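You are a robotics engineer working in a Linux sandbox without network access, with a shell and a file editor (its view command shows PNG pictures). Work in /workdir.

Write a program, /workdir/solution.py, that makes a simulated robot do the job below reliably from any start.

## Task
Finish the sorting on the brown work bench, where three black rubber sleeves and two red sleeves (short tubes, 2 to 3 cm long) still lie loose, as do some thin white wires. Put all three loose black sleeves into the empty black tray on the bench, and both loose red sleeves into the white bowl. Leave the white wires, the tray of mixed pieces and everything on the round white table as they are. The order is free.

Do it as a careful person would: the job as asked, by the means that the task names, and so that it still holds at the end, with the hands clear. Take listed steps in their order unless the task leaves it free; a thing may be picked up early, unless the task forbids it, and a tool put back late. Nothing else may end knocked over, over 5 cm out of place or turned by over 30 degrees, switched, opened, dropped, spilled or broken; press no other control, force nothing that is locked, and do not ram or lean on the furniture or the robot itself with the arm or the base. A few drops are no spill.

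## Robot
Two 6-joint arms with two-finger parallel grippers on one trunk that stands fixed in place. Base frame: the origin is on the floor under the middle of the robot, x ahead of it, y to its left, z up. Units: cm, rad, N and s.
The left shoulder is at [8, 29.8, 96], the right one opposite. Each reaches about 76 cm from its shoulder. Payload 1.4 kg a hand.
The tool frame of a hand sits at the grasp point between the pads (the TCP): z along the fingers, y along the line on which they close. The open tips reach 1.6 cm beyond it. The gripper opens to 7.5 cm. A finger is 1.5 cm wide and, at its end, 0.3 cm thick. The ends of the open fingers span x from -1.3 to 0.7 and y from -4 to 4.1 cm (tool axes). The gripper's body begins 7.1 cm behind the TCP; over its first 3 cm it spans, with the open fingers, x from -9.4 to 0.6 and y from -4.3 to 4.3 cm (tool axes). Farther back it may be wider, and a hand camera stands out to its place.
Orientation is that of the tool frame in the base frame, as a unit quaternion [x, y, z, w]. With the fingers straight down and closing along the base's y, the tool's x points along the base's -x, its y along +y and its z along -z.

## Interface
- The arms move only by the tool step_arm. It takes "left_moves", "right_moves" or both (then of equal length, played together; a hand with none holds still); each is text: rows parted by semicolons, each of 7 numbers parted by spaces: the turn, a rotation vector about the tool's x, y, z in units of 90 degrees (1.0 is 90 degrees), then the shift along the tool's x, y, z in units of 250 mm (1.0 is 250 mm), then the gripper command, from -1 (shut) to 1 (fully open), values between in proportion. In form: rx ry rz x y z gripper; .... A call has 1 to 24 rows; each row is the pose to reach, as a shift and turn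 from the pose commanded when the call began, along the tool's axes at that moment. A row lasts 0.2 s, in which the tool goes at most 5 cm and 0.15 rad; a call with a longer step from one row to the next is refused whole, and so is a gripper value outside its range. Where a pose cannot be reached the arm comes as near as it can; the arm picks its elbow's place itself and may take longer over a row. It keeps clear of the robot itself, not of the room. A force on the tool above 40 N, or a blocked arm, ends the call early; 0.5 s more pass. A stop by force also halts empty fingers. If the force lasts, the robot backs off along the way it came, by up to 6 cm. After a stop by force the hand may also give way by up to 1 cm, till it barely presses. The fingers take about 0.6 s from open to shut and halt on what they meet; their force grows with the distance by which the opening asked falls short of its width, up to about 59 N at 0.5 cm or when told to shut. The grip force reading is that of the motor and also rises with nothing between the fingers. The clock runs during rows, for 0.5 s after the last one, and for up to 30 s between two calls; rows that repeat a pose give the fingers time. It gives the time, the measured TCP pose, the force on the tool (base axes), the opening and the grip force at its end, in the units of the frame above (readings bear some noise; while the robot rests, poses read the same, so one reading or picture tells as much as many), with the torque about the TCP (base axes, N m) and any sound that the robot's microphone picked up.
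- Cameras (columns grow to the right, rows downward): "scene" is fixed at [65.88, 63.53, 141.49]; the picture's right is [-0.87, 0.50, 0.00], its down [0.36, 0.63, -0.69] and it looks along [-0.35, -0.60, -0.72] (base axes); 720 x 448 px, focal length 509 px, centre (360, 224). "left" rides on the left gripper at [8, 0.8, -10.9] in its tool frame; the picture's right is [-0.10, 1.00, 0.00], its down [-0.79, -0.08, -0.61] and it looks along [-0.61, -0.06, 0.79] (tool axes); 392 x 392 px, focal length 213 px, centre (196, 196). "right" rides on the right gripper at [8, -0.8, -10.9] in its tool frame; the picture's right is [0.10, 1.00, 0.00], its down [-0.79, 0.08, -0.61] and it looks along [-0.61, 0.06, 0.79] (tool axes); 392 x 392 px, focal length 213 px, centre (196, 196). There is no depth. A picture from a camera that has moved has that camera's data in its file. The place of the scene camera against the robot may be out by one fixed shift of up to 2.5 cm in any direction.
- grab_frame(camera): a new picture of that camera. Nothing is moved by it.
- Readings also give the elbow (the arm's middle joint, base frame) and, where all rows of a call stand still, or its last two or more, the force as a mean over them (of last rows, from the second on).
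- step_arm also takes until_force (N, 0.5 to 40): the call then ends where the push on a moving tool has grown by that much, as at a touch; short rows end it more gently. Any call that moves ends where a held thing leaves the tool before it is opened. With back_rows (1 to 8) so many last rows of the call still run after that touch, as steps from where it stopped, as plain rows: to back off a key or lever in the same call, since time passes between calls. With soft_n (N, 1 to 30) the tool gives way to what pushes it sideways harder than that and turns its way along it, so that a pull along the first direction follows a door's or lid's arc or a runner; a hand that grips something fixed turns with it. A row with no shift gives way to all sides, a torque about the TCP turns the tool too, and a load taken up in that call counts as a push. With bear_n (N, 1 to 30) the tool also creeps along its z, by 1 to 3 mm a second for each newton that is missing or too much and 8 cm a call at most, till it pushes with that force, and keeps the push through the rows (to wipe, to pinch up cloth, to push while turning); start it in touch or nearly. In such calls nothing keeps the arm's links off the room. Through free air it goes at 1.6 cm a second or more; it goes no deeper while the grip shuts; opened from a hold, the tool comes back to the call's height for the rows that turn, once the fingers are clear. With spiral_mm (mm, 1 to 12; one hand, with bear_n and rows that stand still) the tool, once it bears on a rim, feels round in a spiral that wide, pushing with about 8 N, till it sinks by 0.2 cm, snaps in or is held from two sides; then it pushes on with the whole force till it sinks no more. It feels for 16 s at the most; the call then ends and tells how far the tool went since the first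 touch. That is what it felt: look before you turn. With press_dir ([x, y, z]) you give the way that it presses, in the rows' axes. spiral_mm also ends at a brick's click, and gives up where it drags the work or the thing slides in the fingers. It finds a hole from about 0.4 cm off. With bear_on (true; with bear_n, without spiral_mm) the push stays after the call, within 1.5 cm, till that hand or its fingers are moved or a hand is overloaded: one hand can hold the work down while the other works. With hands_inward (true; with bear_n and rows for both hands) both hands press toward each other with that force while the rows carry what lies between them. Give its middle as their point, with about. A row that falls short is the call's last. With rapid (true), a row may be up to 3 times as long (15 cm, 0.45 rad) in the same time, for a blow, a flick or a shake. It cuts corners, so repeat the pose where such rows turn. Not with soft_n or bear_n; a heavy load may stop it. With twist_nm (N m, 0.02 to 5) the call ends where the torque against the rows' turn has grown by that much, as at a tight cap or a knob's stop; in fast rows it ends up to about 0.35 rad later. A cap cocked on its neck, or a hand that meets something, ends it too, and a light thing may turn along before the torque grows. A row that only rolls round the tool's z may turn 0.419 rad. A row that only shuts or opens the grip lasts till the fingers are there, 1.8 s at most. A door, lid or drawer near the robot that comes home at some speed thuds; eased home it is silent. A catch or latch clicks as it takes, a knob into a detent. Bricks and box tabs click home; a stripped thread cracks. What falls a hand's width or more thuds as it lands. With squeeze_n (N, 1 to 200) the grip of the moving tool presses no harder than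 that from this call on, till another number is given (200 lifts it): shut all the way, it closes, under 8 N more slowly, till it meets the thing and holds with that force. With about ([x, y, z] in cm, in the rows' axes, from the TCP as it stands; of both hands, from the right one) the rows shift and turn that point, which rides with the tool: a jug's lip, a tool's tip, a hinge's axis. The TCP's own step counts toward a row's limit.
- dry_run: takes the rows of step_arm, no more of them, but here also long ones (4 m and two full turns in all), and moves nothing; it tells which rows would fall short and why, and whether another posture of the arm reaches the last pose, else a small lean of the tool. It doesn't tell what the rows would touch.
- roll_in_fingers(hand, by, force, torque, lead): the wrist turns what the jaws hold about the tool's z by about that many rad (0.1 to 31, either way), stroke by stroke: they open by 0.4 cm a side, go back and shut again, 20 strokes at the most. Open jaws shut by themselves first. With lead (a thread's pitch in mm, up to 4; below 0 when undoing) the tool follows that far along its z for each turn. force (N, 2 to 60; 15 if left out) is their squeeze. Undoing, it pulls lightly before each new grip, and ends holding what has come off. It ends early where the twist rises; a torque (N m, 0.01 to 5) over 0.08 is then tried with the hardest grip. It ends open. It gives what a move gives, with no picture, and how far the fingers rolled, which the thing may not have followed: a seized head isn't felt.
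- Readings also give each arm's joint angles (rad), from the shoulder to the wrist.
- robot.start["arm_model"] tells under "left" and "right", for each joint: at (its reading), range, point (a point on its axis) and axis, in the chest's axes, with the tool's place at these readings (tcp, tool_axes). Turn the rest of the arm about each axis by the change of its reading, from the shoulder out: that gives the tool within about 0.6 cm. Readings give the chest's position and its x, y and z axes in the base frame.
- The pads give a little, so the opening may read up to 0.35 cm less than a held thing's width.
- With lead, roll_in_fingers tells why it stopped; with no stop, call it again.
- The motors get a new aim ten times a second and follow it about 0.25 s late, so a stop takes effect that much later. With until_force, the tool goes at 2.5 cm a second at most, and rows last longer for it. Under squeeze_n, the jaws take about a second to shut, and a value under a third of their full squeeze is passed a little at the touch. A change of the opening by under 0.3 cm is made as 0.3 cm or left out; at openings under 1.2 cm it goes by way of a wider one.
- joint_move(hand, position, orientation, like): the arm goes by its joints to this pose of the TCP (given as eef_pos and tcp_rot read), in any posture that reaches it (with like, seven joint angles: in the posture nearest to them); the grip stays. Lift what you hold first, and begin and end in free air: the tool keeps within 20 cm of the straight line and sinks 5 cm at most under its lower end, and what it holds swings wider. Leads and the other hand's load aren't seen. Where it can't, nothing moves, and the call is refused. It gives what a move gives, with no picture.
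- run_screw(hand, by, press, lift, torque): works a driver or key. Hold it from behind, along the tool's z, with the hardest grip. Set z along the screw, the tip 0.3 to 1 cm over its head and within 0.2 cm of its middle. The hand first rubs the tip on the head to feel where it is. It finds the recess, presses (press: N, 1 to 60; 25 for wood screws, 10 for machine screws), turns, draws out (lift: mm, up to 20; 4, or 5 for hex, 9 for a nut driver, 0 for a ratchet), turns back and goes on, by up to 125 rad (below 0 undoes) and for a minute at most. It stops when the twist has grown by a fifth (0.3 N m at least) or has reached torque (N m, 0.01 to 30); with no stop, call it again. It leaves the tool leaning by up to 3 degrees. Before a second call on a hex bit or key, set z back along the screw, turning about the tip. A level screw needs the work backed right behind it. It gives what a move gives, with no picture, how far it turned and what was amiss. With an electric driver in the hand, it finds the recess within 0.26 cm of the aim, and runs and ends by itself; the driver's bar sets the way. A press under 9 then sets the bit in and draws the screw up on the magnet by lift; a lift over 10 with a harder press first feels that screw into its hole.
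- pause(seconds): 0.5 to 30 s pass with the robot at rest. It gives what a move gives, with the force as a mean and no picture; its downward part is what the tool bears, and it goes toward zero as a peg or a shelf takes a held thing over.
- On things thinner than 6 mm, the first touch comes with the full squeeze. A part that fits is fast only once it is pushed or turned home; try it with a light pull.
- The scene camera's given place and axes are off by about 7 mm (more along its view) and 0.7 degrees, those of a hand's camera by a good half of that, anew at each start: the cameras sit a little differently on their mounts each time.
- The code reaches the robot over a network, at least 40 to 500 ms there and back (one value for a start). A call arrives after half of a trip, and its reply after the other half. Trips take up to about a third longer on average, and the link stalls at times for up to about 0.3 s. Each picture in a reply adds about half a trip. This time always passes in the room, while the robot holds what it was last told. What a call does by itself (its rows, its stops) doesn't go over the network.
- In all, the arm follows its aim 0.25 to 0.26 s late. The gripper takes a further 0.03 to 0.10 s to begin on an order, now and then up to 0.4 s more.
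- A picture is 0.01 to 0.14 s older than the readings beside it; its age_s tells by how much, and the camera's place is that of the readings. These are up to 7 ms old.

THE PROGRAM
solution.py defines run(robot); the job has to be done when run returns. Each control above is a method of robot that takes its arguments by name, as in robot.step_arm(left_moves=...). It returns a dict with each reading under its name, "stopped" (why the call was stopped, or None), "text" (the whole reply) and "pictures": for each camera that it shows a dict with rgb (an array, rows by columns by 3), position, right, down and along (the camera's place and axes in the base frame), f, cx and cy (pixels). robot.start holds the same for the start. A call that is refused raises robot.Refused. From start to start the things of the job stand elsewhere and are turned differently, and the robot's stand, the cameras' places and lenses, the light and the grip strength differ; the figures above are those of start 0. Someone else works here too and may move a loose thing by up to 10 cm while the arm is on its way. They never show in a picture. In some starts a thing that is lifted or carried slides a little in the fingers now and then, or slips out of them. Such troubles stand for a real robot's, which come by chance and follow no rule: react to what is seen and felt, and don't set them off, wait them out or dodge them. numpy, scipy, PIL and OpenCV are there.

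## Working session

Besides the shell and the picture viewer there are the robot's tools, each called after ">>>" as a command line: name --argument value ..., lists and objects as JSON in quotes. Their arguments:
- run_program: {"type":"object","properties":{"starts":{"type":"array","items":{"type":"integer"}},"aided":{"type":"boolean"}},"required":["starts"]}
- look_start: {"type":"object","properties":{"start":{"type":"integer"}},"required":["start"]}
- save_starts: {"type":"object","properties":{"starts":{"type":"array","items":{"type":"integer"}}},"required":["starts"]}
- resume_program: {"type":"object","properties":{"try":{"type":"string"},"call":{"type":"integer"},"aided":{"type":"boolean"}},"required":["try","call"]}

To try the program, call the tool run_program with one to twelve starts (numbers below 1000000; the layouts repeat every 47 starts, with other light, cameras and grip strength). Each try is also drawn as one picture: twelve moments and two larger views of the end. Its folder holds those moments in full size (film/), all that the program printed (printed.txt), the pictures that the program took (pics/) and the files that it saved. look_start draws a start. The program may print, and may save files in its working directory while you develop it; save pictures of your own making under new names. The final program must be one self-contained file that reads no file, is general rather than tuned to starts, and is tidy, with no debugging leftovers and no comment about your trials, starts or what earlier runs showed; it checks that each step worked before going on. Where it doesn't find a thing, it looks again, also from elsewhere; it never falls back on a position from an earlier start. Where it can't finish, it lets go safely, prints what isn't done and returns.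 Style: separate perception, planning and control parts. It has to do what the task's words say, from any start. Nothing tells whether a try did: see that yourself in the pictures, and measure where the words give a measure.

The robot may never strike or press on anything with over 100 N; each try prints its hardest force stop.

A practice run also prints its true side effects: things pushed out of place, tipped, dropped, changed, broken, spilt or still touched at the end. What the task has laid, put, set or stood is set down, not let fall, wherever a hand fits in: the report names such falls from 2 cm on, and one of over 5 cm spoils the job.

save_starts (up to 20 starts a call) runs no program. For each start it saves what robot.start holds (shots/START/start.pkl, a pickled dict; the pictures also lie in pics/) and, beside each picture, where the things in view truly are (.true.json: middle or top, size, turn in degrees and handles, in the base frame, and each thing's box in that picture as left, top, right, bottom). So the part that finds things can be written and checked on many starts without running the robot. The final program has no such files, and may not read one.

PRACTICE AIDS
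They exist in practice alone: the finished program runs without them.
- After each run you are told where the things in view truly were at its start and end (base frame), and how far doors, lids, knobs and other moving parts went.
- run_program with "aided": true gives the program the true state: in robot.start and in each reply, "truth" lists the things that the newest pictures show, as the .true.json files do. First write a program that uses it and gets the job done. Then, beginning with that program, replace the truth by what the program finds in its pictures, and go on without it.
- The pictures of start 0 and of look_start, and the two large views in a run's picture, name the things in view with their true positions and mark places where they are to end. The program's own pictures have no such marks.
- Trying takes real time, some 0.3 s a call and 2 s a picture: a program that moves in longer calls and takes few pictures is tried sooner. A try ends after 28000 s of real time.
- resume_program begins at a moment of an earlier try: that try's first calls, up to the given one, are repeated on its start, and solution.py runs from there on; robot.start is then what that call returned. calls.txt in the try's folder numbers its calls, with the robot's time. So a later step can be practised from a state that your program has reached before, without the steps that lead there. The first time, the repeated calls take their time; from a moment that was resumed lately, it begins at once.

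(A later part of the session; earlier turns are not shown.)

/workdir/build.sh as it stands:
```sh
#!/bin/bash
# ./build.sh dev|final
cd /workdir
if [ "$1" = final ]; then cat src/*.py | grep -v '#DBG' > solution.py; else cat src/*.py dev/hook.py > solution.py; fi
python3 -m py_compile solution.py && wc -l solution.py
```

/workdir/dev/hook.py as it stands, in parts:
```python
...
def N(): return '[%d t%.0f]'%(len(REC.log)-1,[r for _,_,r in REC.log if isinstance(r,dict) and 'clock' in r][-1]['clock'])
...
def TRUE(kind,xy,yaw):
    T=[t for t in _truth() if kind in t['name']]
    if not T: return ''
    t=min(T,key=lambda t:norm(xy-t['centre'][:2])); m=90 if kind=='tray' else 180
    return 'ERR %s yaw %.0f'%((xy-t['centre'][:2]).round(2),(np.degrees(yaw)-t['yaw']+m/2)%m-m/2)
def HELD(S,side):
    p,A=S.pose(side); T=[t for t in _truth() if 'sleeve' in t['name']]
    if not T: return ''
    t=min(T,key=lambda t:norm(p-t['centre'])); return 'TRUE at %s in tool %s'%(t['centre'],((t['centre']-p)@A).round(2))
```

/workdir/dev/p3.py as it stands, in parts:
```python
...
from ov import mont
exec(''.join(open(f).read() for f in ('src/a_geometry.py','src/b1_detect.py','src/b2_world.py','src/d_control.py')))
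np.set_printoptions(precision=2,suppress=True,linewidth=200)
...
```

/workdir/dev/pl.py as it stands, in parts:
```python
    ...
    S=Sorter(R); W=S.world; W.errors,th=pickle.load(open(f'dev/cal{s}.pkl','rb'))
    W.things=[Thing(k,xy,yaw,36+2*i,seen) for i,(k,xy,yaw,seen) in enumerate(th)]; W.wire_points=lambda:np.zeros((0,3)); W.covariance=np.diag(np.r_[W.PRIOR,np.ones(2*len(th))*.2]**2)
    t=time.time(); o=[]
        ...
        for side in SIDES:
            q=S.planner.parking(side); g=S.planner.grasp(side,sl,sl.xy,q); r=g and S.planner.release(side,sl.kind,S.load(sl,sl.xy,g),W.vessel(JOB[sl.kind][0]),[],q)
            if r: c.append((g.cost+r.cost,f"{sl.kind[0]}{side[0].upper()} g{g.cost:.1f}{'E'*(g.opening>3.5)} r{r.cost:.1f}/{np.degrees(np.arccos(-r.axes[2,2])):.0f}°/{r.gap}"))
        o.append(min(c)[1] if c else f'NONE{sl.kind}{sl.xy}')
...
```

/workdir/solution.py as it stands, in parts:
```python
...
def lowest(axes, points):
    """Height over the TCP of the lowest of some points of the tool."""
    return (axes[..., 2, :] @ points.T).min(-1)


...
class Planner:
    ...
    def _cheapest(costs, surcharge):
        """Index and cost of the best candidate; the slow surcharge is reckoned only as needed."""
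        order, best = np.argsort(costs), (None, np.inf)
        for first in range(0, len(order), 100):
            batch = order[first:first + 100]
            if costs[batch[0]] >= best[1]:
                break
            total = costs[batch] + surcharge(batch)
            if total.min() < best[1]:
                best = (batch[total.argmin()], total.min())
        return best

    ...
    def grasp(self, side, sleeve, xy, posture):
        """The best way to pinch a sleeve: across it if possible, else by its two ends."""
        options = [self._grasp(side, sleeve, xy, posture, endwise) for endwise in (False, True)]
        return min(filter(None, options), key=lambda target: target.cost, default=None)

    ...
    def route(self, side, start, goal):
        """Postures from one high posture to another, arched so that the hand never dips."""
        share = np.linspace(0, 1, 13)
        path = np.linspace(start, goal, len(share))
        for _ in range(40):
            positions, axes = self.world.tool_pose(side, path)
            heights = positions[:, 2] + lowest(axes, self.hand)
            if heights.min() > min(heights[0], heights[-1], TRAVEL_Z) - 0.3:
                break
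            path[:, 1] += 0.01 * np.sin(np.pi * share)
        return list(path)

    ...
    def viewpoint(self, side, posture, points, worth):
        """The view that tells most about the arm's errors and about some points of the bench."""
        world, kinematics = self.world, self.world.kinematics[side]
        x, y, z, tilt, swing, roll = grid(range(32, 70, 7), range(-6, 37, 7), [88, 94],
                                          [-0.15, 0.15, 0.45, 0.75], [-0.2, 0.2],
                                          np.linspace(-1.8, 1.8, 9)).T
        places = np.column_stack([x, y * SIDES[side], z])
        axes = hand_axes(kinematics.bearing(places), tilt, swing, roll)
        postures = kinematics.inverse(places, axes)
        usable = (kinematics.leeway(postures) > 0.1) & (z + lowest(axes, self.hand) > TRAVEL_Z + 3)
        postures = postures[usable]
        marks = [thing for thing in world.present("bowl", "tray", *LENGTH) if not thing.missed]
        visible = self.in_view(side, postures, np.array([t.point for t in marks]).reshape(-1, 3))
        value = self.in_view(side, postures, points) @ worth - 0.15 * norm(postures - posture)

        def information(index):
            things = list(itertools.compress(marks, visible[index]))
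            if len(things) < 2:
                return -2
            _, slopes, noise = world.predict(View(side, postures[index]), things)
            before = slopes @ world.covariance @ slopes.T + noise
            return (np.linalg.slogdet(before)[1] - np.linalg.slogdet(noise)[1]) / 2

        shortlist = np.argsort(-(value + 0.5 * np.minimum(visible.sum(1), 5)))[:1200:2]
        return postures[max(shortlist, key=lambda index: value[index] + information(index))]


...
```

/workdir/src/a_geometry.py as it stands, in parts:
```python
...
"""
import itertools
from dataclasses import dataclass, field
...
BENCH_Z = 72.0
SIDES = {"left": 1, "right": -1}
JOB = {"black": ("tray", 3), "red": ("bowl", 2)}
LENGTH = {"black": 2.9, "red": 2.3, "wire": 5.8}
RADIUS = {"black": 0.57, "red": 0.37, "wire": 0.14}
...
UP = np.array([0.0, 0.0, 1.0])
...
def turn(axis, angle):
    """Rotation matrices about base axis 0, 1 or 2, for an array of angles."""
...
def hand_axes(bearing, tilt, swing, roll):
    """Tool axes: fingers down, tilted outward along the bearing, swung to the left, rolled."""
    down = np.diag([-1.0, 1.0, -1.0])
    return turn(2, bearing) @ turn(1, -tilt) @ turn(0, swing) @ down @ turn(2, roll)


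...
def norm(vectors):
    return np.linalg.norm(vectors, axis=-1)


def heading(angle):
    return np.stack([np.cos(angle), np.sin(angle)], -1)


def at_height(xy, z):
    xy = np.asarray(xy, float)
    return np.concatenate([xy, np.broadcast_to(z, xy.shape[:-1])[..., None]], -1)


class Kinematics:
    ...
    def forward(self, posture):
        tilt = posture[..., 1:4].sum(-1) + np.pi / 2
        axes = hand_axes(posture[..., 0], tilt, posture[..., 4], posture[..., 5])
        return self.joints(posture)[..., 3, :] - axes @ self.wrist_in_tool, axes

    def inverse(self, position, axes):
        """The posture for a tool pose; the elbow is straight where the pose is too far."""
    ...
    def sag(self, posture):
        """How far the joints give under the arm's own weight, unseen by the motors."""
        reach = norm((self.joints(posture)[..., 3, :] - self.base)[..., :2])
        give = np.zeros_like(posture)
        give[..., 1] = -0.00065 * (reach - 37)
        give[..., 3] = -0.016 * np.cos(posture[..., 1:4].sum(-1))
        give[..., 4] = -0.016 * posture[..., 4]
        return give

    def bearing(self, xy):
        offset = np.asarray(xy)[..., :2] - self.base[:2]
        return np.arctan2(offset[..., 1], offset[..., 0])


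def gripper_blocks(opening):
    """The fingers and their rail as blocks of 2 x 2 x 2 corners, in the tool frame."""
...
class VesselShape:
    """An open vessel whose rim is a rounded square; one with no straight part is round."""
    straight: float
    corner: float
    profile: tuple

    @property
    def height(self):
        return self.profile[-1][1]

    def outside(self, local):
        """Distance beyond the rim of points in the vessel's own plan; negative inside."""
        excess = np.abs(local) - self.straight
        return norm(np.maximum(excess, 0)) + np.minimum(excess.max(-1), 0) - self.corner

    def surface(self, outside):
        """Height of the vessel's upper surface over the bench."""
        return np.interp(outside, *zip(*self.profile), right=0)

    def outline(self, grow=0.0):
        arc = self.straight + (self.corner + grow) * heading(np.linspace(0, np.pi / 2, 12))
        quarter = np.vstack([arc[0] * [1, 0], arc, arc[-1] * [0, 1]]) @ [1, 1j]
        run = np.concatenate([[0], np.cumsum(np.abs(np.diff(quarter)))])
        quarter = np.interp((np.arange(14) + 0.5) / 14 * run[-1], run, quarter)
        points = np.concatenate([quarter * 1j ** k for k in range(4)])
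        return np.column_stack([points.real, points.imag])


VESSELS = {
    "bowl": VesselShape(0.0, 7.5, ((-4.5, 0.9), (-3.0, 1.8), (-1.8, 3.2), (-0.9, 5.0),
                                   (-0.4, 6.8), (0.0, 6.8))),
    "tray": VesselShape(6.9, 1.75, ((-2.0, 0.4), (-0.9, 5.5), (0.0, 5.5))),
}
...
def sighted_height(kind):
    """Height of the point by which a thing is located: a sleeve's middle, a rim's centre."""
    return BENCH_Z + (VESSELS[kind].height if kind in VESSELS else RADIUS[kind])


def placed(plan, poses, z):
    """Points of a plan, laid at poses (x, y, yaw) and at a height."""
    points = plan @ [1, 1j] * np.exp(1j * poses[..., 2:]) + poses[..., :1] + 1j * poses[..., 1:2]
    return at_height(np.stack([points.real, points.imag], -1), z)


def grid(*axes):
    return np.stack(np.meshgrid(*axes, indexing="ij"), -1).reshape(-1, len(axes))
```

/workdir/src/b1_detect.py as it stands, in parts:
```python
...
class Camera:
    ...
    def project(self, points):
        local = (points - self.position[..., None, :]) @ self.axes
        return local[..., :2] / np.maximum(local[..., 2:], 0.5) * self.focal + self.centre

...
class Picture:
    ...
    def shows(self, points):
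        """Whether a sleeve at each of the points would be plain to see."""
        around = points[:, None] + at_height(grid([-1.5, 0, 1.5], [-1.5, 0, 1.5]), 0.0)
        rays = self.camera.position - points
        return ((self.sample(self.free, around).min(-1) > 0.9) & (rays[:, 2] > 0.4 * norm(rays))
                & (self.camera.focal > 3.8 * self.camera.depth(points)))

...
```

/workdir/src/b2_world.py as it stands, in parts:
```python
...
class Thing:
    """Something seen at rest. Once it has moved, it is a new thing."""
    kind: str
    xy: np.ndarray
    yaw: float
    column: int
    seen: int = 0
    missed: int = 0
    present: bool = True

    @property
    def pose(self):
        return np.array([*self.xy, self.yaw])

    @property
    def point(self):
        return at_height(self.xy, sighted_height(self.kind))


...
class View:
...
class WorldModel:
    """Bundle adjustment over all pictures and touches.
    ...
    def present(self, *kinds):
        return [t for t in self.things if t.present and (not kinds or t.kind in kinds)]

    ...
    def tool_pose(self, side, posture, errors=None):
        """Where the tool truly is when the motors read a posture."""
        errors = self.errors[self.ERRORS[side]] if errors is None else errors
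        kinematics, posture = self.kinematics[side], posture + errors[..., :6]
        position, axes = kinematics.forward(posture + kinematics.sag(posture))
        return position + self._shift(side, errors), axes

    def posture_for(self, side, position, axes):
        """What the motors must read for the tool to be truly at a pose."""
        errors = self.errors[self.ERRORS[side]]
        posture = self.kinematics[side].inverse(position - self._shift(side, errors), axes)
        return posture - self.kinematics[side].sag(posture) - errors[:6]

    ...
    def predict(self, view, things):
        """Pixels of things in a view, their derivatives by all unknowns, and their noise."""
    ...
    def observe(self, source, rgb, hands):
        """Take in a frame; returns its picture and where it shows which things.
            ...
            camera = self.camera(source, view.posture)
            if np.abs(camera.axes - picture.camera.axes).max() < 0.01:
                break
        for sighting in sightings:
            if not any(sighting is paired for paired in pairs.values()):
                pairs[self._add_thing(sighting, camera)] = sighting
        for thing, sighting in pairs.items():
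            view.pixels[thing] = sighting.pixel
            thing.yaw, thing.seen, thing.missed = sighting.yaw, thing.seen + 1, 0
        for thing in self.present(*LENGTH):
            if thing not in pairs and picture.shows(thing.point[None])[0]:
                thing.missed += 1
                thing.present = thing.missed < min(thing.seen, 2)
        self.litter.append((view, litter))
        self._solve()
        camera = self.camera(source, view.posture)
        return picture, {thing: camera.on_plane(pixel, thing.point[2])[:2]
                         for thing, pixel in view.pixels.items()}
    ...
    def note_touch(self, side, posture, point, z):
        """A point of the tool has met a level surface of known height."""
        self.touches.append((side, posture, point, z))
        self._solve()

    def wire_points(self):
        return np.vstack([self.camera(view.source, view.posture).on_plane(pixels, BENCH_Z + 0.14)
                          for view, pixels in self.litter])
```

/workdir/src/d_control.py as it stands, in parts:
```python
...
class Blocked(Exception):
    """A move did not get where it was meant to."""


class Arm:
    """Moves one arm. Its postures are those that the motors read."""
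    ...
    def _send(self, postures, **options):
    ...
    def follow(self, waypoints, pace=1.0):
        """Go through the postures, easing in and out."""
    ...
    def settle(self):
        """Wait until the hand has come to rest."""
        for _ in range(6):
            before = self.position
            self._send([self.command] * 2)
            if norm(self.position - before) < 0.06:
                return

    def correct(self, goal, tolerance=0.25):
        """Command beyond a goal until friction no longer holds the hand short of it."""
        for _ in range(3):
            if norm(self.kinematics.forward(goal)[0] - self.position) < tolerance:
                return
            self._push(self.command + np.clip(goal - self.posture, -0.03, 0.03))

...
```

```bash
cd /workdir; cat > src/c_plan.py <<'E'
# ---------------------------------------------------------------------------------------------
# Planning
# ---------------------------------------------------------------------------------------------

TRAVEL_Z = BENCH_Z + 9.5
HOVER = 4.5
PINCH = np.array([-0.15, 0.0, 1.2])
MARGINS = np.array([0.2, 0.55, 0.9, 1.4])


def hand_points(opening):
    """Points all over the gripper, its camera and the camera's stick, in the tool frame."""
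    boxes = [grid([7.4, 10.6], [-2.3, 2.3], [-13.6, -10.6]), grid([0, 8], [-1, 1], [-13, -11.4])]
    points = []
    for block in [*gripper_blocks(opening), *np.reshape(boxes, (-1, 2, 2, 2, 3))]:
        for axis in range(3):
            first, last = block.take(0, axis), block.take(-1, axis)
            block = np.linspace(first, last, 2 + int(norm(last - first).max() / 1.6), axis=axis)
        skin = np.ones(block.shape[:3], bool)
        skin[1:-1, 1:-1, 1:-1] = False
        points.append(block[skin])
    return np.unique(np.vstack(points).round(3), axis=0)


def lowest(axes, points):
    """Height over the TCP of the lowest of some points of the tool."""
    return (axes[..., 2, :] @ points.T).min(-1)


def sleeve_points(kind, centre, direction):
    return centre + np.linspace(-0.5, 0.5, 5)[:, None] * LENGTH[kind] * direction


def wall_table(shape):
    """Heights that clear a vessel's wall by each margin, from 9 cm inside its rim, mm by mm."""
    outside = np.arange(-90, 20) / 10
    wall = outside[(outside > shape.profile[0][0] + 0.15) & (outside <= 0)]
    room = MARGINS[:, None, None] ** 2 - (outside[:, None] - wall) ** 2
    return np.where(room >= 0, BENCH_Z + shape.surface(wall) + np.sqrt(np.abs(room)), 0).max(-1)


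def shortfall(margin, least, ample):
    """A cost that is 0 for an ample margin, 1 at the least one and infinite below that."""
    return np.where(margin < least, np.inf, (np.maximum(ample - margin, 0) / (ample - least)) ** 2)


def cheapest(costs, surcharge):
    """Index and cost of the best candidate; the slow surcharge is reckoned only as needed."""
    order, best, least = np.argsort(costs), None, np.inf
    for first in range(0, len(order), 100):
        batch = order[first:first + 100]
        if costs[batch[0]] >= least:
            break
        total = costs[batch] + surcharge(batch)
        if total.min() < least:
            best, least = batch[total.argmin()], total.min()
    return best, least


@dataclass
class Target:
    """A true tool pose at which the fingers shut or open, and their opening when open."""
    position: np.ndarray
    axes: np.ndarray
    opening: float
    cost: float

    @property
    def hover(self):
        return self.position - HOVER * self.axes[:, 2]


@dataclass
class Load:
    """A sleeve in the fingers, as points along its axis in the tool frame."""
    kind: str
    points: np.ndarray


class Planner:
    def __init__(self, world):
        self.world = world
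        self.walls = {kind: wall_table(shape) for kind, shape in VESSELS.items()}
        self.hand = hand_points(3.0)

    def _leeway(self, side, positions, axes, offsets):
        postures = [self.world.posture_for(side, positions + offset, axes) for offset in offsets]
        return self.world.kinematics[side].leeway(np.array(postures)).min(0)

    def _overlap(self, points):
        """For each margin, how far each set of points must rise to clear the vessels' walls."""
        rise = np.zeros((len(MARGINS), len(points)))
        for vessel in self.world.present(*VESSELS):
            if norm(points[:, 0, :2] - vessel.xy).min() < 36:
                outside = VESSELS[vessel.kind].outside(vessel.in_plan(points))
                heights = self.walls[vessel.kind].take((outside * 10 + 90.5).astype(int), 1, mode="clip")
                rise = np.maximum(rise, (heights - points[..., 2]).max(-1))
        return rise

    def _litter(self, sleeves):
        """A search tree over the wires and some sleeves."""
        points = [sleeve_points(s.kind, s.point, at_height(heading(s.yaw), 0.0)) for s in sleeves]
        return cKDTree(np.vstack([self.world.wire_points(), *points]))

    def grasp(self, side, sleeve, xy, posture):
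        """The best way to pinch a sleeve: across it if possible, else by its two ends."""
        options = [self._grasp(side, sleeve, xy, posture, endwise) for endwise in (False, True)]
        return min(filter(None, options), key=lambda target: target.cost, default=None)

    def _grasp(self, side, sleeve, xy, posture, endwise):
        width = LENGTH[sleeve.kind] if endwise else 2 * RADIUS[sleeve.kind]
        opening = width + 1.8
        hand = hand_points(opening)
        flip, skew, lean, tilt = np.radians(grid([0, 180], range(-24, 25, 12), range(-24, 25, 4),
                                                 range(-40, 41, 8))).T
        axes = (turn(2, sleeve.yaw + flip + skew + endwise * np.pi / 2) @ turn(0, lean)
                @ hand_axes(0, tilt, 0, 0))
        positions = at_height(xy - (axes @ PINCH)[:, :2], sleeve.ground - lowest(axes, hand))
        leeway = self._leeway(side, positions, axes, (-2 * UP, 3 * UP, -HOVER * axes[:, :, 2]))
        raised_tip = np.abs(np.sin(lean)) * (width + 0.3) / RADIUS[sleeve.kind]
        costs = (3 * endwise + (skew / 0.3) ** 2 + (tilt / 0.7) ** 2
                 + 4 * shortfall(-raised_tip, -1.25, 0) + 2 * shortfall(leeway, 0.04, 0.25)
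                 + 0.3 * norm(self.world.posture_for(side, positions, axes) - posture))
        litter = self._litter([s for s in self.world.present(*JOB) if norm(s.xy - xy) > 1.2])

        def surcharge(batch):
            points = positions[batch, None] + hand @ axes[batch].swapaxes(1, 2)
            sweep = [points - back * axes[batch, None, :, 2] for back in (0, HOVER / 2, HOVER)]
            tight = (self._overlap(np.hstack(sweep)) > 0).sum(0)
            nearest = litter.query(points[:, hand[:, 2] > -2])[0].min(-1)
            return np.array([0, 0.7, 3, 8, np.inf])[tight] + 12 * shortfall(nearest, 0, 1.5)

        best, cost = cheapest(costs, surcharge)
        return None if best is None else Target(positions[best], axes[best], opening, cost)

    @staticmethod
    def load(sleeve, xy, grasp):
        """How a sleeve will sit in the fingers once they have squared it up."""
        direction = at_height(heading(sleeve.yaw), 0.0) @ grasp.axes
        direction *= [0, 1, 0] if abs(direction[1]) > 0.7 else [1, 0, 1]
        centre = (at_height(xy, sleeve.point[2]) - grasp.position) @ grasp.axes * [1, 0, 1]
        return Load(sleeve.kind, sleeve_points(sleeve.kind, centre, direction / norm(direction)))

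    def into_vessel(self, side, load, vessel, taken, posture):
        """How to set a load down in a vessel, away from the spots of its plan that are taken."""
        shape = VESSELS[vessel.kind]
        plan = grid(np.arange(-6.3, 6.4, 0.9), np.arange(-6.3, 6.4, 0.9))
        plan = plan[shape.outside(plan) < -2.2]
        costs = 2 * shortfall(-shape.outside(plan), 2.2, 2.5 - shape.profile[0][0])
        for spot in taken:
            costs += 3 * shortfall(norm(plan - spot), 0, 4)
        spots = placed(plan, vessel.pose, BENCH_Z + shape.floor)
        return self._set_down(side, load, spots, costs, posture)

    def onto_bench(self, side, load, posture):
        """How to set a load down on a free part of the bench that both arms reach."""
        front = min(thing.xy[0] for thing in self.world.things if thing.seen > 2)
        spots = at_height(grid(max(front + 3, 38) + np.arange(0, 12, 2), range(-10, 11, 2)), BENCH_Z)
        costs = (0.15 * norm(spots[:, :2] - [40, 0])
                 + 8 * shortfall(self._litter(self.world.present(*JOB)).query(spots)[0], 3, 6))
        for vessel in self.world.present(*VESSELS):
            costs += 8 * shortfall(VESSELS[vessel.kind].outside(vessel.in_plan(spots)), 2, 6)
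        return self._set_down(side, load, spots, costs, posture)

    def _set_down(self, side, load, spots, spot_costs, posture):
        """Where the hand cannot get right down, it lets go from as low as it can."""
        radius = RADIUS[load.kind]
        opening = max(np.ptp(load.points[:, 1]), 2 * radius) + 1.1
        hand = hand_points(opening)
        body = np.vstack([hand, *(load.points + radius * d for d in [*np.eye(3), *-np.eye(3)])])
        index, tilt, swing, roll = grid(range(len(spots)), np.radians(range(0, 86, 5)),
                                        np.radians([-15, 0, 15]),
                                        np.radians([-100, -70, -40, -15, 0, 15, 40, 70, 100])).T
        spots = spots[index.astype(int)]
        axes = hand_axes(self.world.kinematics[side].bearing(spots), tilt, swing, roll)
        positions = at_height((spots - axes @ load.points.mean(0))[:, :2],
                              spots[:, 2] - lowest(axes, body[body[:, 2] > -1]))
        costs = (spot_costs[index.astype(int)] + (tilt / 0.9) ** 2 + (swing / 0.5) ** 2
                 + 1.5 * shortfall(self._leeway(side, positions, axes, (5 * UP,)), 0.04, 0.25)
                 + 0.3 * norm(self.world.posture_for(side, positions, axes) - posture))

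        def surcharge(batch):
            points = positions[batch, None] + body @ axes[batch].swapaxes(1, 2)
            headroom = points[:, body[:, 2] < -3, 2].min(-1) - BENCH_Z
            _, gap, _, roomy = np.maximum(self._overlap(points), MARGINS[:, None] + 0.3 - headroom)
            positions[batch, 2] += gap
            leeway = self._leeway(side, positions[batch], axes[batch], (-UP,))
            return 2.5 * gap + 0.8 * np.minimum(roomy - gap, 2) + 0.5 * shortfall(leeway, 0.04, 0.25)

        best, cost = cheapest(costs, surcharge)
        return None if best is None else Target(positions[best], axes[best], opening, cost)

    def raised(self, side, position, axes, height=TRAVEL_Z):
        """The posture high over a pose; the hand leans outward if it must."""
        kinematics = self.world.kinematics[side]
        outward = turn(2, kinematics.bearing(position))
        leaning = outward @ turn(1, -np.radians(range(0, 60, 2))) @ outward.T @ axes
        positions = position + (axes - leaning) @ PINCH
        positions[:, 2] = np.maximum(positions[:, 2], height - lowest(leaning, self.hand))
        postures = self.world.posture_for(side, positions, leaning)
        return postures[np.minimum(kinematics.leeway(postures), 0.04).argmax()]

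    def shaft(self, side, position, axes):
        """Postures straight up from just over a pose to the travel height."""
        bottom = position[2] + lowest(axes, self.hand)
        return [self.raised(side, position, axes, height)
                for height in np.linspace(min(bottom + 1.5, TRAVEL_Z), TRAVEL_Z, 4)]

    def route(self, side, start, goal):
        """Postures from one high posture to another, arched so that the hand never dips."""
        share = np.linspace(0, 1, 13)
        path = np.linspace(start, goal, len(share))
        for _ in range(40):
            positions, axes = self.world.tool_pose(side, path)
            heights = positions[:, 2] + lowest(axes, self.hand)
            if heights.min() > min(heights[0], heights[-1], TRAVEL_Z) - 0.3:
                break
            path[:, 1] += 0.01 * np.sin(np.pi * share)
        return list(path)

    def parking(self, side):
        kinematics, place = self.world.kinematics[side], np.array([22.0, 36 * SIDES[side], 97])
        return kinematics.inverse(place, hand_axes(kinematics.bearing(place), 0, 0, 0))

    def in_view(self, side, postures, points):
        """Which points a hand camera would see steeply enough, above or beside its gripper."""
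        camera = self.world.camera(side, postures)
        across, down = np.moveaxis(camera.project(points) / camera.centre - 1, -1, 0)
        rays = camera.position[..., None, :] - points
        return ((np.abs(across) < 0.85) & (down > -0.85) & (down < 0.7 * np.abs(across) - 0.3)
                & (rays[..., 2] > 0.55 * norm(rays)))

    def viewpoint(self, side, posture, points, worth):
        """The view that tells most about the arm's errors and about some points of the bench."""
        world, kinematics = self.world, self.world.kinematics[side]
        x, y, z, tilt, swing, roll = grid(range(32, 70, 7), range(-6, 37, 7), [88, 94],
                                          [-0.15, 0.15, 0.45, 0.75], [-0.2, 0.2],
                                          np.linspace(-1.8, 1.8, 9)).T
        places = np.column_stack([x, y * SIDES[side], z])
        axes = hand_axes(kinematics.bearing(places), tilt, swing, roll)
        postures = kinematics.inverse(places, axes)
        usable = (kinematics.leeway(postures) > 0.1) & (z + lowest(axes, self.hand) > TRAVEL_Z + 3)
        postures = postures[usable]
        marks = [thing for thing in world.present("bowl", "tray", *LENGTH) if not thing.missed]
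        visible = self.in_view(side, postures, np.array([t.point for t in marks]).reshape(-1, 3))
        value = self.in_view(side, postures, points) @ worth - 0.15 * norm(postures - posture)

        def information(index):
            things = list(itertools.compress(marks, visible[index]))
            if len(things) < 2:
                return -2
            _, slopes, noise = world.predict(View(side, postures[index]), things)
            before = slopes @ world.covariance @ slopes.T + noise
            return (np.linalg.slogdet(before)[1] - np.linalg.slogdet(noise)[1]) / 2

        shortlist = np.argsort(-(value + 0.5 * np.minimum(visible.sum(1), 5)))[:1200:2]
        return postures[max(shortlist, key=lambda index: value[index] + information(index))]


E
python3 - <<'E'
import re
def edit(f,*pairs):
    s=open(f).read()
    for a,b in pairs:
        assert s.count(a)>=1,(f,a); s=s.replace(a,b)
    open(f,'w').write(s)
open('/workdir/dev/ed.py','w').write('''def edit(f,*pairs):
    f='/workdir/src/'+f+'.py'; s=open(f).read()
    for a,b in pairs:
        assert s.count(a)>=1,(f,a); s=s.replace(a,b)
    open(f,'w').write(s)
''')
edit('src/a_geometry.py',('-0.00065','-0.0005'),('''    def outside(self, local):''','''    @property
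    def floor(self):
        return self.profile[0][1]

    def outside(self, local):'''))
edit('src/b2_world.py',('''    column: int
''','''    column: int
    ground: float = BENCH_Z
'''),('''        return at_height(self.xy, sighted_height(self.kind))
''','''        return at_height(self.xy, sighted_height(self.kind) + self.ground - BENCH_Z)

    def in_plan(self, points):
        return (points[..., :2] - self.xy) @ turn(2, self.yaw)[:2, :2]
'''),('''            thing.yaw, thing.seen, thing.missed = sighting.yaw, thing.seen + 1, 0
''','''            thing.yaw, thing.missed = sighting.yaw, 0
            thing.seen = max(thing.seen + (source in SIDES), 1)
'''))
s=open('src/d_control.py').read()
s=s[:s.index('    def correct(')]+'''    def anchor(self):
        """Rows are relative, so state the commanded pose outright wherever it may be in doubt."""
        position, axes = self.kinematics.forward(self.command)
        with contextlib.suppress(self.robot.Refused):
            self.reading = self.robot.joint_move(
                hand=self.side, position=position.tolist(),
                orientation=Rotation.from_matrix(axes).as_quat().tolist())

    def nudge(self, shift):
        kinematics = self.kinematics
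        position, axes = kinematics.forward(self.command)
        posture = np.clip(kinematics.inverse(position + shift, axes),
                          kinematics.low + 0.015, kinematics.high - 0.015)
        if posture[2] > -0.1:
            raise Blocked("the arm is stretched out")
        self._send([(self.command + posture) / 2, posture])

    def feel_down(self, goal, overshoot):
        """Lower the hand in small steps to a goal and a little beyond; True if it met something.

        The force reading is too coarse for this: a touch shows as the hand no longer following.
        """
        aim, stalled = self.kinematics.forward(goal)[0], 0.0
        while self.position[2] > aim[2] - overshoot:
            before = self.position
            height = before[2] - aim[2]
            step = np.clip(height / 2.5, 0.35, 0.8)
            sideways = np.clip(0.5 * (aim - before)[:2], -0.3, 0.3) * (height > 0.4 and not stalled)
            self.nudge(at_height(sideways, -step))
            stalled = 0.0 if before[2] - self.position[2] > 0.28 * step else stalled + step
            lag = self.position[2] - self.kinematics.forward(self.command)[0][2]
            print('      feel', (self.position - aim).round(2), round(lag, 2), self.reading[self.side + '_contact_force']) #DBG
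            if lag > 3 or (stalled > 1 and lag > 1.2 and height < 0.8):
                self.nudge(max(stalled - 0.6, 0.4) * UP)
                return True
        return False

    def set_grip(self, opening):
        self.grip = opening
        self._send([self.command] * 5, squeeze_n=self.SQUEEZE)

    @property
    def holding(self):
        return self.grip == 0 and self.opening > 0.4


'''
open('src/d_control.py','w').write(s)
edit('src/a_geometry.py',('import itertools','import contextlib\nimport itertools'))
E
cat > src/e_task.py <<'E'
# ---------------------------------------------------------------------------------------------
# The job
# ---------------------------------------------------------------------------------------------

class Sorter:
    MAX_MOVES, MAX_SEARCHES = 20, 8
    LOOKING_GRIP = 2.8

    def __init__(self, robot):
        self.robot = robot
        self.arms = {side: Arm(robot, side) for side in SIDES}
        self.world = WorldModel(robot.start, self.arms)
        self.planner = Planner(self.world)
        self.parked = set()
        self.load = None
        self.sorted = {kind: [] for kind in JOB}
        self.cells = at_height(grid(range(30, 82, 3), range(-48, 49, 3)), BENCH_Z)
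        self.unseen = np.ones(len(self.cells))

    # Moving about

    def pose(self, side):
        return self.world.tool_pose(side, self.arms[side].posture)

    def rise(self, side):
        position, axes = self.pose(side)
        if position[2] + lowest(axes, self.planner.hand) < TRAVEL_Z - 1.5:
            self.arms[side].follow(self.planner.shaft(side, position, axes), pace=0.5)

    def travel(self, side, goal):
        for other in SIDES:
            if other != side:
                self.park(other)
        self.parked.discard(side)
        self.fly(side, goal)

    def fly(self, side, goal):
        self.rise(side)
        self.arms[side].follow(self.planner.route(side, self.arms[side].command, goal))

    def park(self, side):
        if side not in self.parked:
            self.fly(side, self.planner.parking(side))
            self.arms[side].anchor()
            self.parked.add(side)

    # Looking

    def look(self, source):
        if source in self.arms:
            self.arms[source].settle()
        rgb = self.robot.grab_frame(camera=source)["pictures"][source]["rgb"]
        hands = {side: (arm.posture, arm.opening) for side, arm in self.arms.items()}
        picture, seen = self.world.observe(source, rgb, hands)
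        self.unseen[picture.shows(self.cells)] *= 0.4 if source == "scene" else 0.15
        print(' ', N(), 'look', source, ' '.join(f"{t.kind[:2]}{xy.round(1)}" + '*' * (t.seen == 1) for t, xy in seen.items())) #DBG
        return seen

    def explore(self, side, eagerness):
        """Look with a hand from a new place, at what has been seen least or only once."""
        doubtful = [sleeve.point for sleeve in self.world.present(*JOB) if sleeve.seen == 1]
        worth = np.concatenate([self.unseen / self.unseen.sum(), np.full(len(doubtful), 0.15)])
        goal = self.planner.viewpoint(side, self.arms[side].posture,
                                      np.vstack([self.cells, *doubtful]), eagerness * worth)
        self.travel(side, goal)
        self.unseen[self.planner.in_view(side, goal, self.cells)] *= 0.6
        return self.look(side)

    def survey(self):
        for side, arm in self.arms.items():
            arm.grip = self.LOOKING_GRIP
            self.park(side)
        self.look("scene")
        for side in SIDES:
            for _ in range(4):
                self.explore(side, 3)

    def search(self):
        for side in sorted(SIDES, key=self.parked.__contains__):
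            self.explore(side, 15)
            self.explore(side, 15)
        self.look("scene")

    def suspect(self, xy):
        """A sleeve has gone missing near a place."""
        self.unseen = 0.01 + np.exp(-(norm(self.cells[:, :2] - xy) / 13) ** 2)

    # Moving one sleeve

    def choose(self):
        """The easiest next move: an arm, a sleeve, and whether it only passes the sleeve on."""
        options, planner = [], self.planner
        for kind, (name, _) in JOB.items():
            sleeves = [sleeve for sleeve in self.world.present(kind) if sleeve.seen > 1]
            if not sleeves or not self.world.vessel(name):
                continue
            load, costs = Load(kind, sleeve_points(kind, PINCH, np.array([1, 0, 0]))), {}
            for side in SIDES:
                release = self.plan_release(side, load)
                costs[side] = release.cost if release else np.inf
            relay = min(costs.values()) + 4
            for sleeve, (side, arm) in itertools.product(sleeves, self.arms.items()):
                grasp = planner.grasp(side, sleeve, sleeve.xy, arm.posture)
                if grasp and relay < np.inf:
                    cost = grasp.cost + min(costs[side], relay) + (side in self.parked)
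                    options.append((cost + 3 * sleeve.tries + 6 / sleeve.seen, side, sleeve, costs[side] > relay))
                    print('    option', sleeve.kind, sleeve.xy, side, round(grasp.cost, 1), round(costs[side], 1)) #DBG
        return min(options, key=lambda option: option[0])[1:] if options else None

    def plan_release(self, side, load):
        vessel = self.world.vessel(JOB[load.kind][0])
        return self.planner.into_vessel(side, load, vessel, self.sorted[load.kind],
                                        self.arms[side].posture)

    def close_in(self, side, sleeve):
        """Go to just over a sleeve, looking and planning anew until the hand is lined up."""
        arm, xy, looked = self.arms[side], sleeve.xy, False
        for _ in range(7):
            grasp = self.planner.grasp(side, sleeve, xy, arm.posture)
            if not grasp:
                raise Setback("no way to grasp the sleeve")
            position, axes = self.pose(side)
            offset = grasp.hover - position
            over = looked and np.abs(axes - grasp.axes).max() < 0.3 and norm(offset[:2]) < 2.5
            print('   grasp', side, xy, 'cost %.1f' % grasp.cost, 'z', grasp.axes[:, 2], 'y', grasp.axes[:, 1], round(grasp.opening, 1), TRUE(sleeve.kind, xy, sleeve.yaw)) #DBG
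            if over and norm(offset) < 2:
                return sleeve, xy, grasp
            arm.grip = grasp.opening
            if over:
                arm.follow([*self.planner.shaft(side, grasp.hover, grasp.axes)[::-1],
                            self.world.posture_for(side, grasp.hover, grasp.axes)], pace=0.5)
            else:
                self.travel(side, self.planner.raised(side, grasp.hover, grasp.axes))
            seen = [(thing, place) for thing, place in self.look(side).items()
                    if thing.kind == sleeve.kind and norm(place - xy) < 2.5]
            if not seen:
                sleeve.present = False
                raise Setback("the sleeve is not where it was")
            (sleeve, xy), looked = min(seen, key=lambda item: norm(item[1] - xy)), True
        raise Setback("the hand did not line up with the sleeve")

    def pick(self, side, sleeve):
        arm, world = self.arms[side], self.world
        sleeve.tries += 1
        sleeve, xy, grasp = self.close_in(side, sleeve)
        arm.grip = grasp.opening
        arm.follow([world.posture_for(side, grasp.position + 1.7 * UP, grasp.axes)], pace=0.4)
        touched = arm.feel_down(world.posture_for(side, grasp.position, grasp.axes), 1.2)
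        position, axes = self.pose(side)
        fingers = hand_points(grasp.opening)
        tip = fingers[(fingers @ axes[2]).argmin()]
        print('   touch', side, touched, 'tip height %.2f' % (position[2] + axes[2] @ tip - BENCH_Z), 'off', (position + axes @ PINCH)[:2] - xy, 'r %.0f' % norm((position - arm.kinematics.base)[:2])) #DBG
        if position[2] + axes[2] @ tip > sleeve.ground + 1.3:
            raise Setback("the hand met something over the sleeve")
        if touched:
            world.note_touch(side, arm.posture, tip, sleeve.ground)
        self.load = self.planner.load(sleeve, xy, grasp)
        arm.set_grip(0)
        print('  ', N(), 'grip', arm.opening, arm.reading[side + '_finger_force'], HELD(self, side)) #DBG
        if not arm.holding:
            raise Setback("the fingers shut on nothing")
        sleeve.present = False
        self.rise(side)
        print('  ', N(), 'lifted', arm.opening, HELD(self, side), self.load.points.mean(0)) #DBG
        self.check_grip(side)

    def check_grip(self, side):
        if not self.arms[side].holding:
            raise Setback("the sleeve slipped out")

    def confirm_vessel(self, side, name):
        """See the vessel afresh: from here, by the scene camera, or else from higher up."""
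        for source in (side, "scene"):
            if any(thing.kind == name for thing in self.look(source)):
                return True
        position, axes = self.pose(side)
        self.travel(side, self.planner.raised(side, position - 8 * axes[:, 2], axes, TRAVEL_Z + 10))
        return any(thing.kind == name for thing in self.look(side))

    def deliver(self, side):
        kind, confirmed = self.load.kind, False
        name = JOB[kind][0]
        for _ in range(5):
            release = self.plan_release(side, self.load)
            if not release:
                raise Setback(f"the {name} is out of reach")
            vessel = self.world.vessel(name)
            planned_for = vessel.xy
            print('   release', release.position, 'cost %.1f' % release.cost, 'z', release.axes[:, 2], 'x', release.axes[:, 0], TRUE(vessel.kind, vessel.xy, vessel.yaw)) #DBG
            self.travel(side, self.planner.raised(side, release.position, release.axes))
            self.check_grip(side)
            if confirmed:
                self.set_down(side, release)
                self.sorted[kind].append(vessel.in_plan(release.position + release.axes @ PINCH))
                return
            confirmed = (self.confirm_vessel(side, name)
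                         and norm(self.world.vessel(name).xy - planned_for) < 1.5)
        raise Setback(f"the {name} was not found again")

    def lay_aside(self, side):
        release = self.planner.onto_bench(side, self.load, self.arms[side].posture)
        if not release:
            raise Setback("no free place on the bench")
        self.travel(side, self.planner.raised(side, release.position, release.axes))
        self.set_down(side, release)
        self.suspect(release.position[:2])

    def set_down(self, side, release):
        arm = self.arms[side]
        arm.follow(self.planner.shaft(side, release.position, release.axes)[::-1], pace=0.4)
        touched = arm.feel_down(self.world.posture_for(side, release.position, release.axes), 0.0)
        print('  ', N(), 'down', touched, self.pose(side)[0] - release.position, HELD(self, side)) #DBG
        self.check_grip(side)
        if self.pose(side)[0][2] > release.position[2] + 1.7:
            raise Setback("the hand met something on its way down")
        arm.set_grip(release.opening)
        print('  ', N(), 'open', HELD(self, side)) #DBG
        self.load = None

    def move(self, side, sleeve, relay):
        print(N(), 'PICK', sleeve.kind, sleeve.xy, side, relay) #DBG
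        try:
            self.pick(side, sleeve)
            if relay:
                self.lay_aside(side)
            else:
                self.deliver(side)
            self.rise(side)
            self.look(side)
        except Setback as setback:
            print(f"Setback with a {sleeve.kind} sleeve: {setback}")
            self.recover(side)

    def recover(self, side):
        """Get the hand empty and clear, and look for whatever has moved."""
        arm = self.arms[side]
        self.suspect(self.pose(side)[0][:2])
        arm.settle()
        if not arm.holding:
            arm.set_grip(max(arm.grip, 2.2))
        self.rise(side)
        arm.anchor()
        self.look(side)
        if arm.holding:
            self.lay_aside(side)
        self.explore(side, 15)
        self.look("scene")

    # The whole job

    def missing(self):
        return {kind: count - len(self.sorted[kind]) for kind, (_, count) in JOB.items()
                if len(self.sorted[kind]) < count}

    def sort(self):
        self.survey()
        moves = searches = 0
        while self.missing() and moves < self.MAX_MOVES and searches < self.MAX_SEARCHES:
            choice = self.choose()
            if choice:
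                moves += 1
                self.move(*choice)
            else:
                searches += 1
                self.search()
        for side in SIDES:
            self.park(side)
        self.look("scene")
        print('END', self.missing()) #DBG


def run(robot):
    Sorter(robot).sort()
E
sed -i 's/Blocked/Setback/g; s/A move did not get where it was meant to/A step did not go as it was meant to/' src/d_control.py
sed -i 's/^    missed: int = 0/    missed: int = 0\n    tries: int = 0/' src/b2_world.py
./build.sh dev
sed -i 's/36+2\*i,seen)/36+2*i,seen=seen)/; s/S.planner.release(side,sl.kind,S.load(sl,sl.xy,g),/S.planner.into_vessel(side,S.planner.load(sl,sl.xy,g),/; s|/{r.gap}|/{(r.position+r.axes@PINCH)[2]-73.1:.1f}|' dev/pl.py
python3 dev/pl.py 0 7 10 11 >/tmp/a & python3 dev/pl.py 12 13 18 19 >/tmp/b; wait; cat /tmp/a /tmp/b
```

```text
1400 solution.py
0 bR g0.5 r0.8/15°/0.1 | bL g0.6 r0.6/10°/-0.1 | bL g0.6 r0.6/10°/-0.1 | rL g0.5 r0.6/15°/0.5 | rL g0.4 r0.6/15°/0.5 2.3s 0.6s
7 bR g2.2 r1.8/50°/1.2 | bR g0.7 r2.0/50°/0.6 | bR g0.6 r2.1/50°/0.6 | rL g0.9 r0.7/20°/0.7 | rL g0.6 r0.7/20°/0.6 11.2s 0.6s
10 bR g0.9 r2.1/50°/0.8 | bR g0.6 r2.2/50°/0.7 | bR g0.6 r2.2/50°/0.6 | rL g0.6 r3.6/45°/0.9 | rL g1.2 r4.1/45°/0.9 18.9s 0.6s
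11 bR g0.7 r1.5/45°/0.5 | bR g0.7 r1.5/45°/0.5 | rL g0.6 r0.8/20°/0.6 | rL g1.9 r0.8/20°/0.7 | bR g0.9 r1.5/45°/0.3 9.6s 0.6s
12 bR g0.6 r2.3/50°/0.6 | bR g0.7 r2.4/50°/0.6 | bR g1.0 r2.5/50°/0.6 | rL g0.5 r0.8/20°/0.5 | rL g1.3 r0.8/20°/0.8 17.4s 0.7s
13 bR g0.7 r7.9/55°/2.7 | bR g0.7 r7.6/55°/2.7 | bR g0.4 r7.0/55°/2.5 | rL g0.5 r4.3/50°/1.5 | rL g0.5 r4.3/50°/1.5 18.9s 0.6s
18 bL g0.7 r7.8/55°/2.8 | bR g0.6 r6.1/55°/2.1 | bR g0.5 r5.7/55°/2.0 | rL g0.7 r1.6/40°/0.8 | rL g0.5 r1.6/40°/0.8 19.2s 0.6s
19 bR g1.1 r1.5/45°/0.8 | bR g0.6 r1.5/45°/0.6 | bR g0.5 r1.5/45°/0.6 | rL g0.6 r4.9/50°/1.5 | rL g0.5 r5.0/50°/1.5 12.5s 0.6s
```

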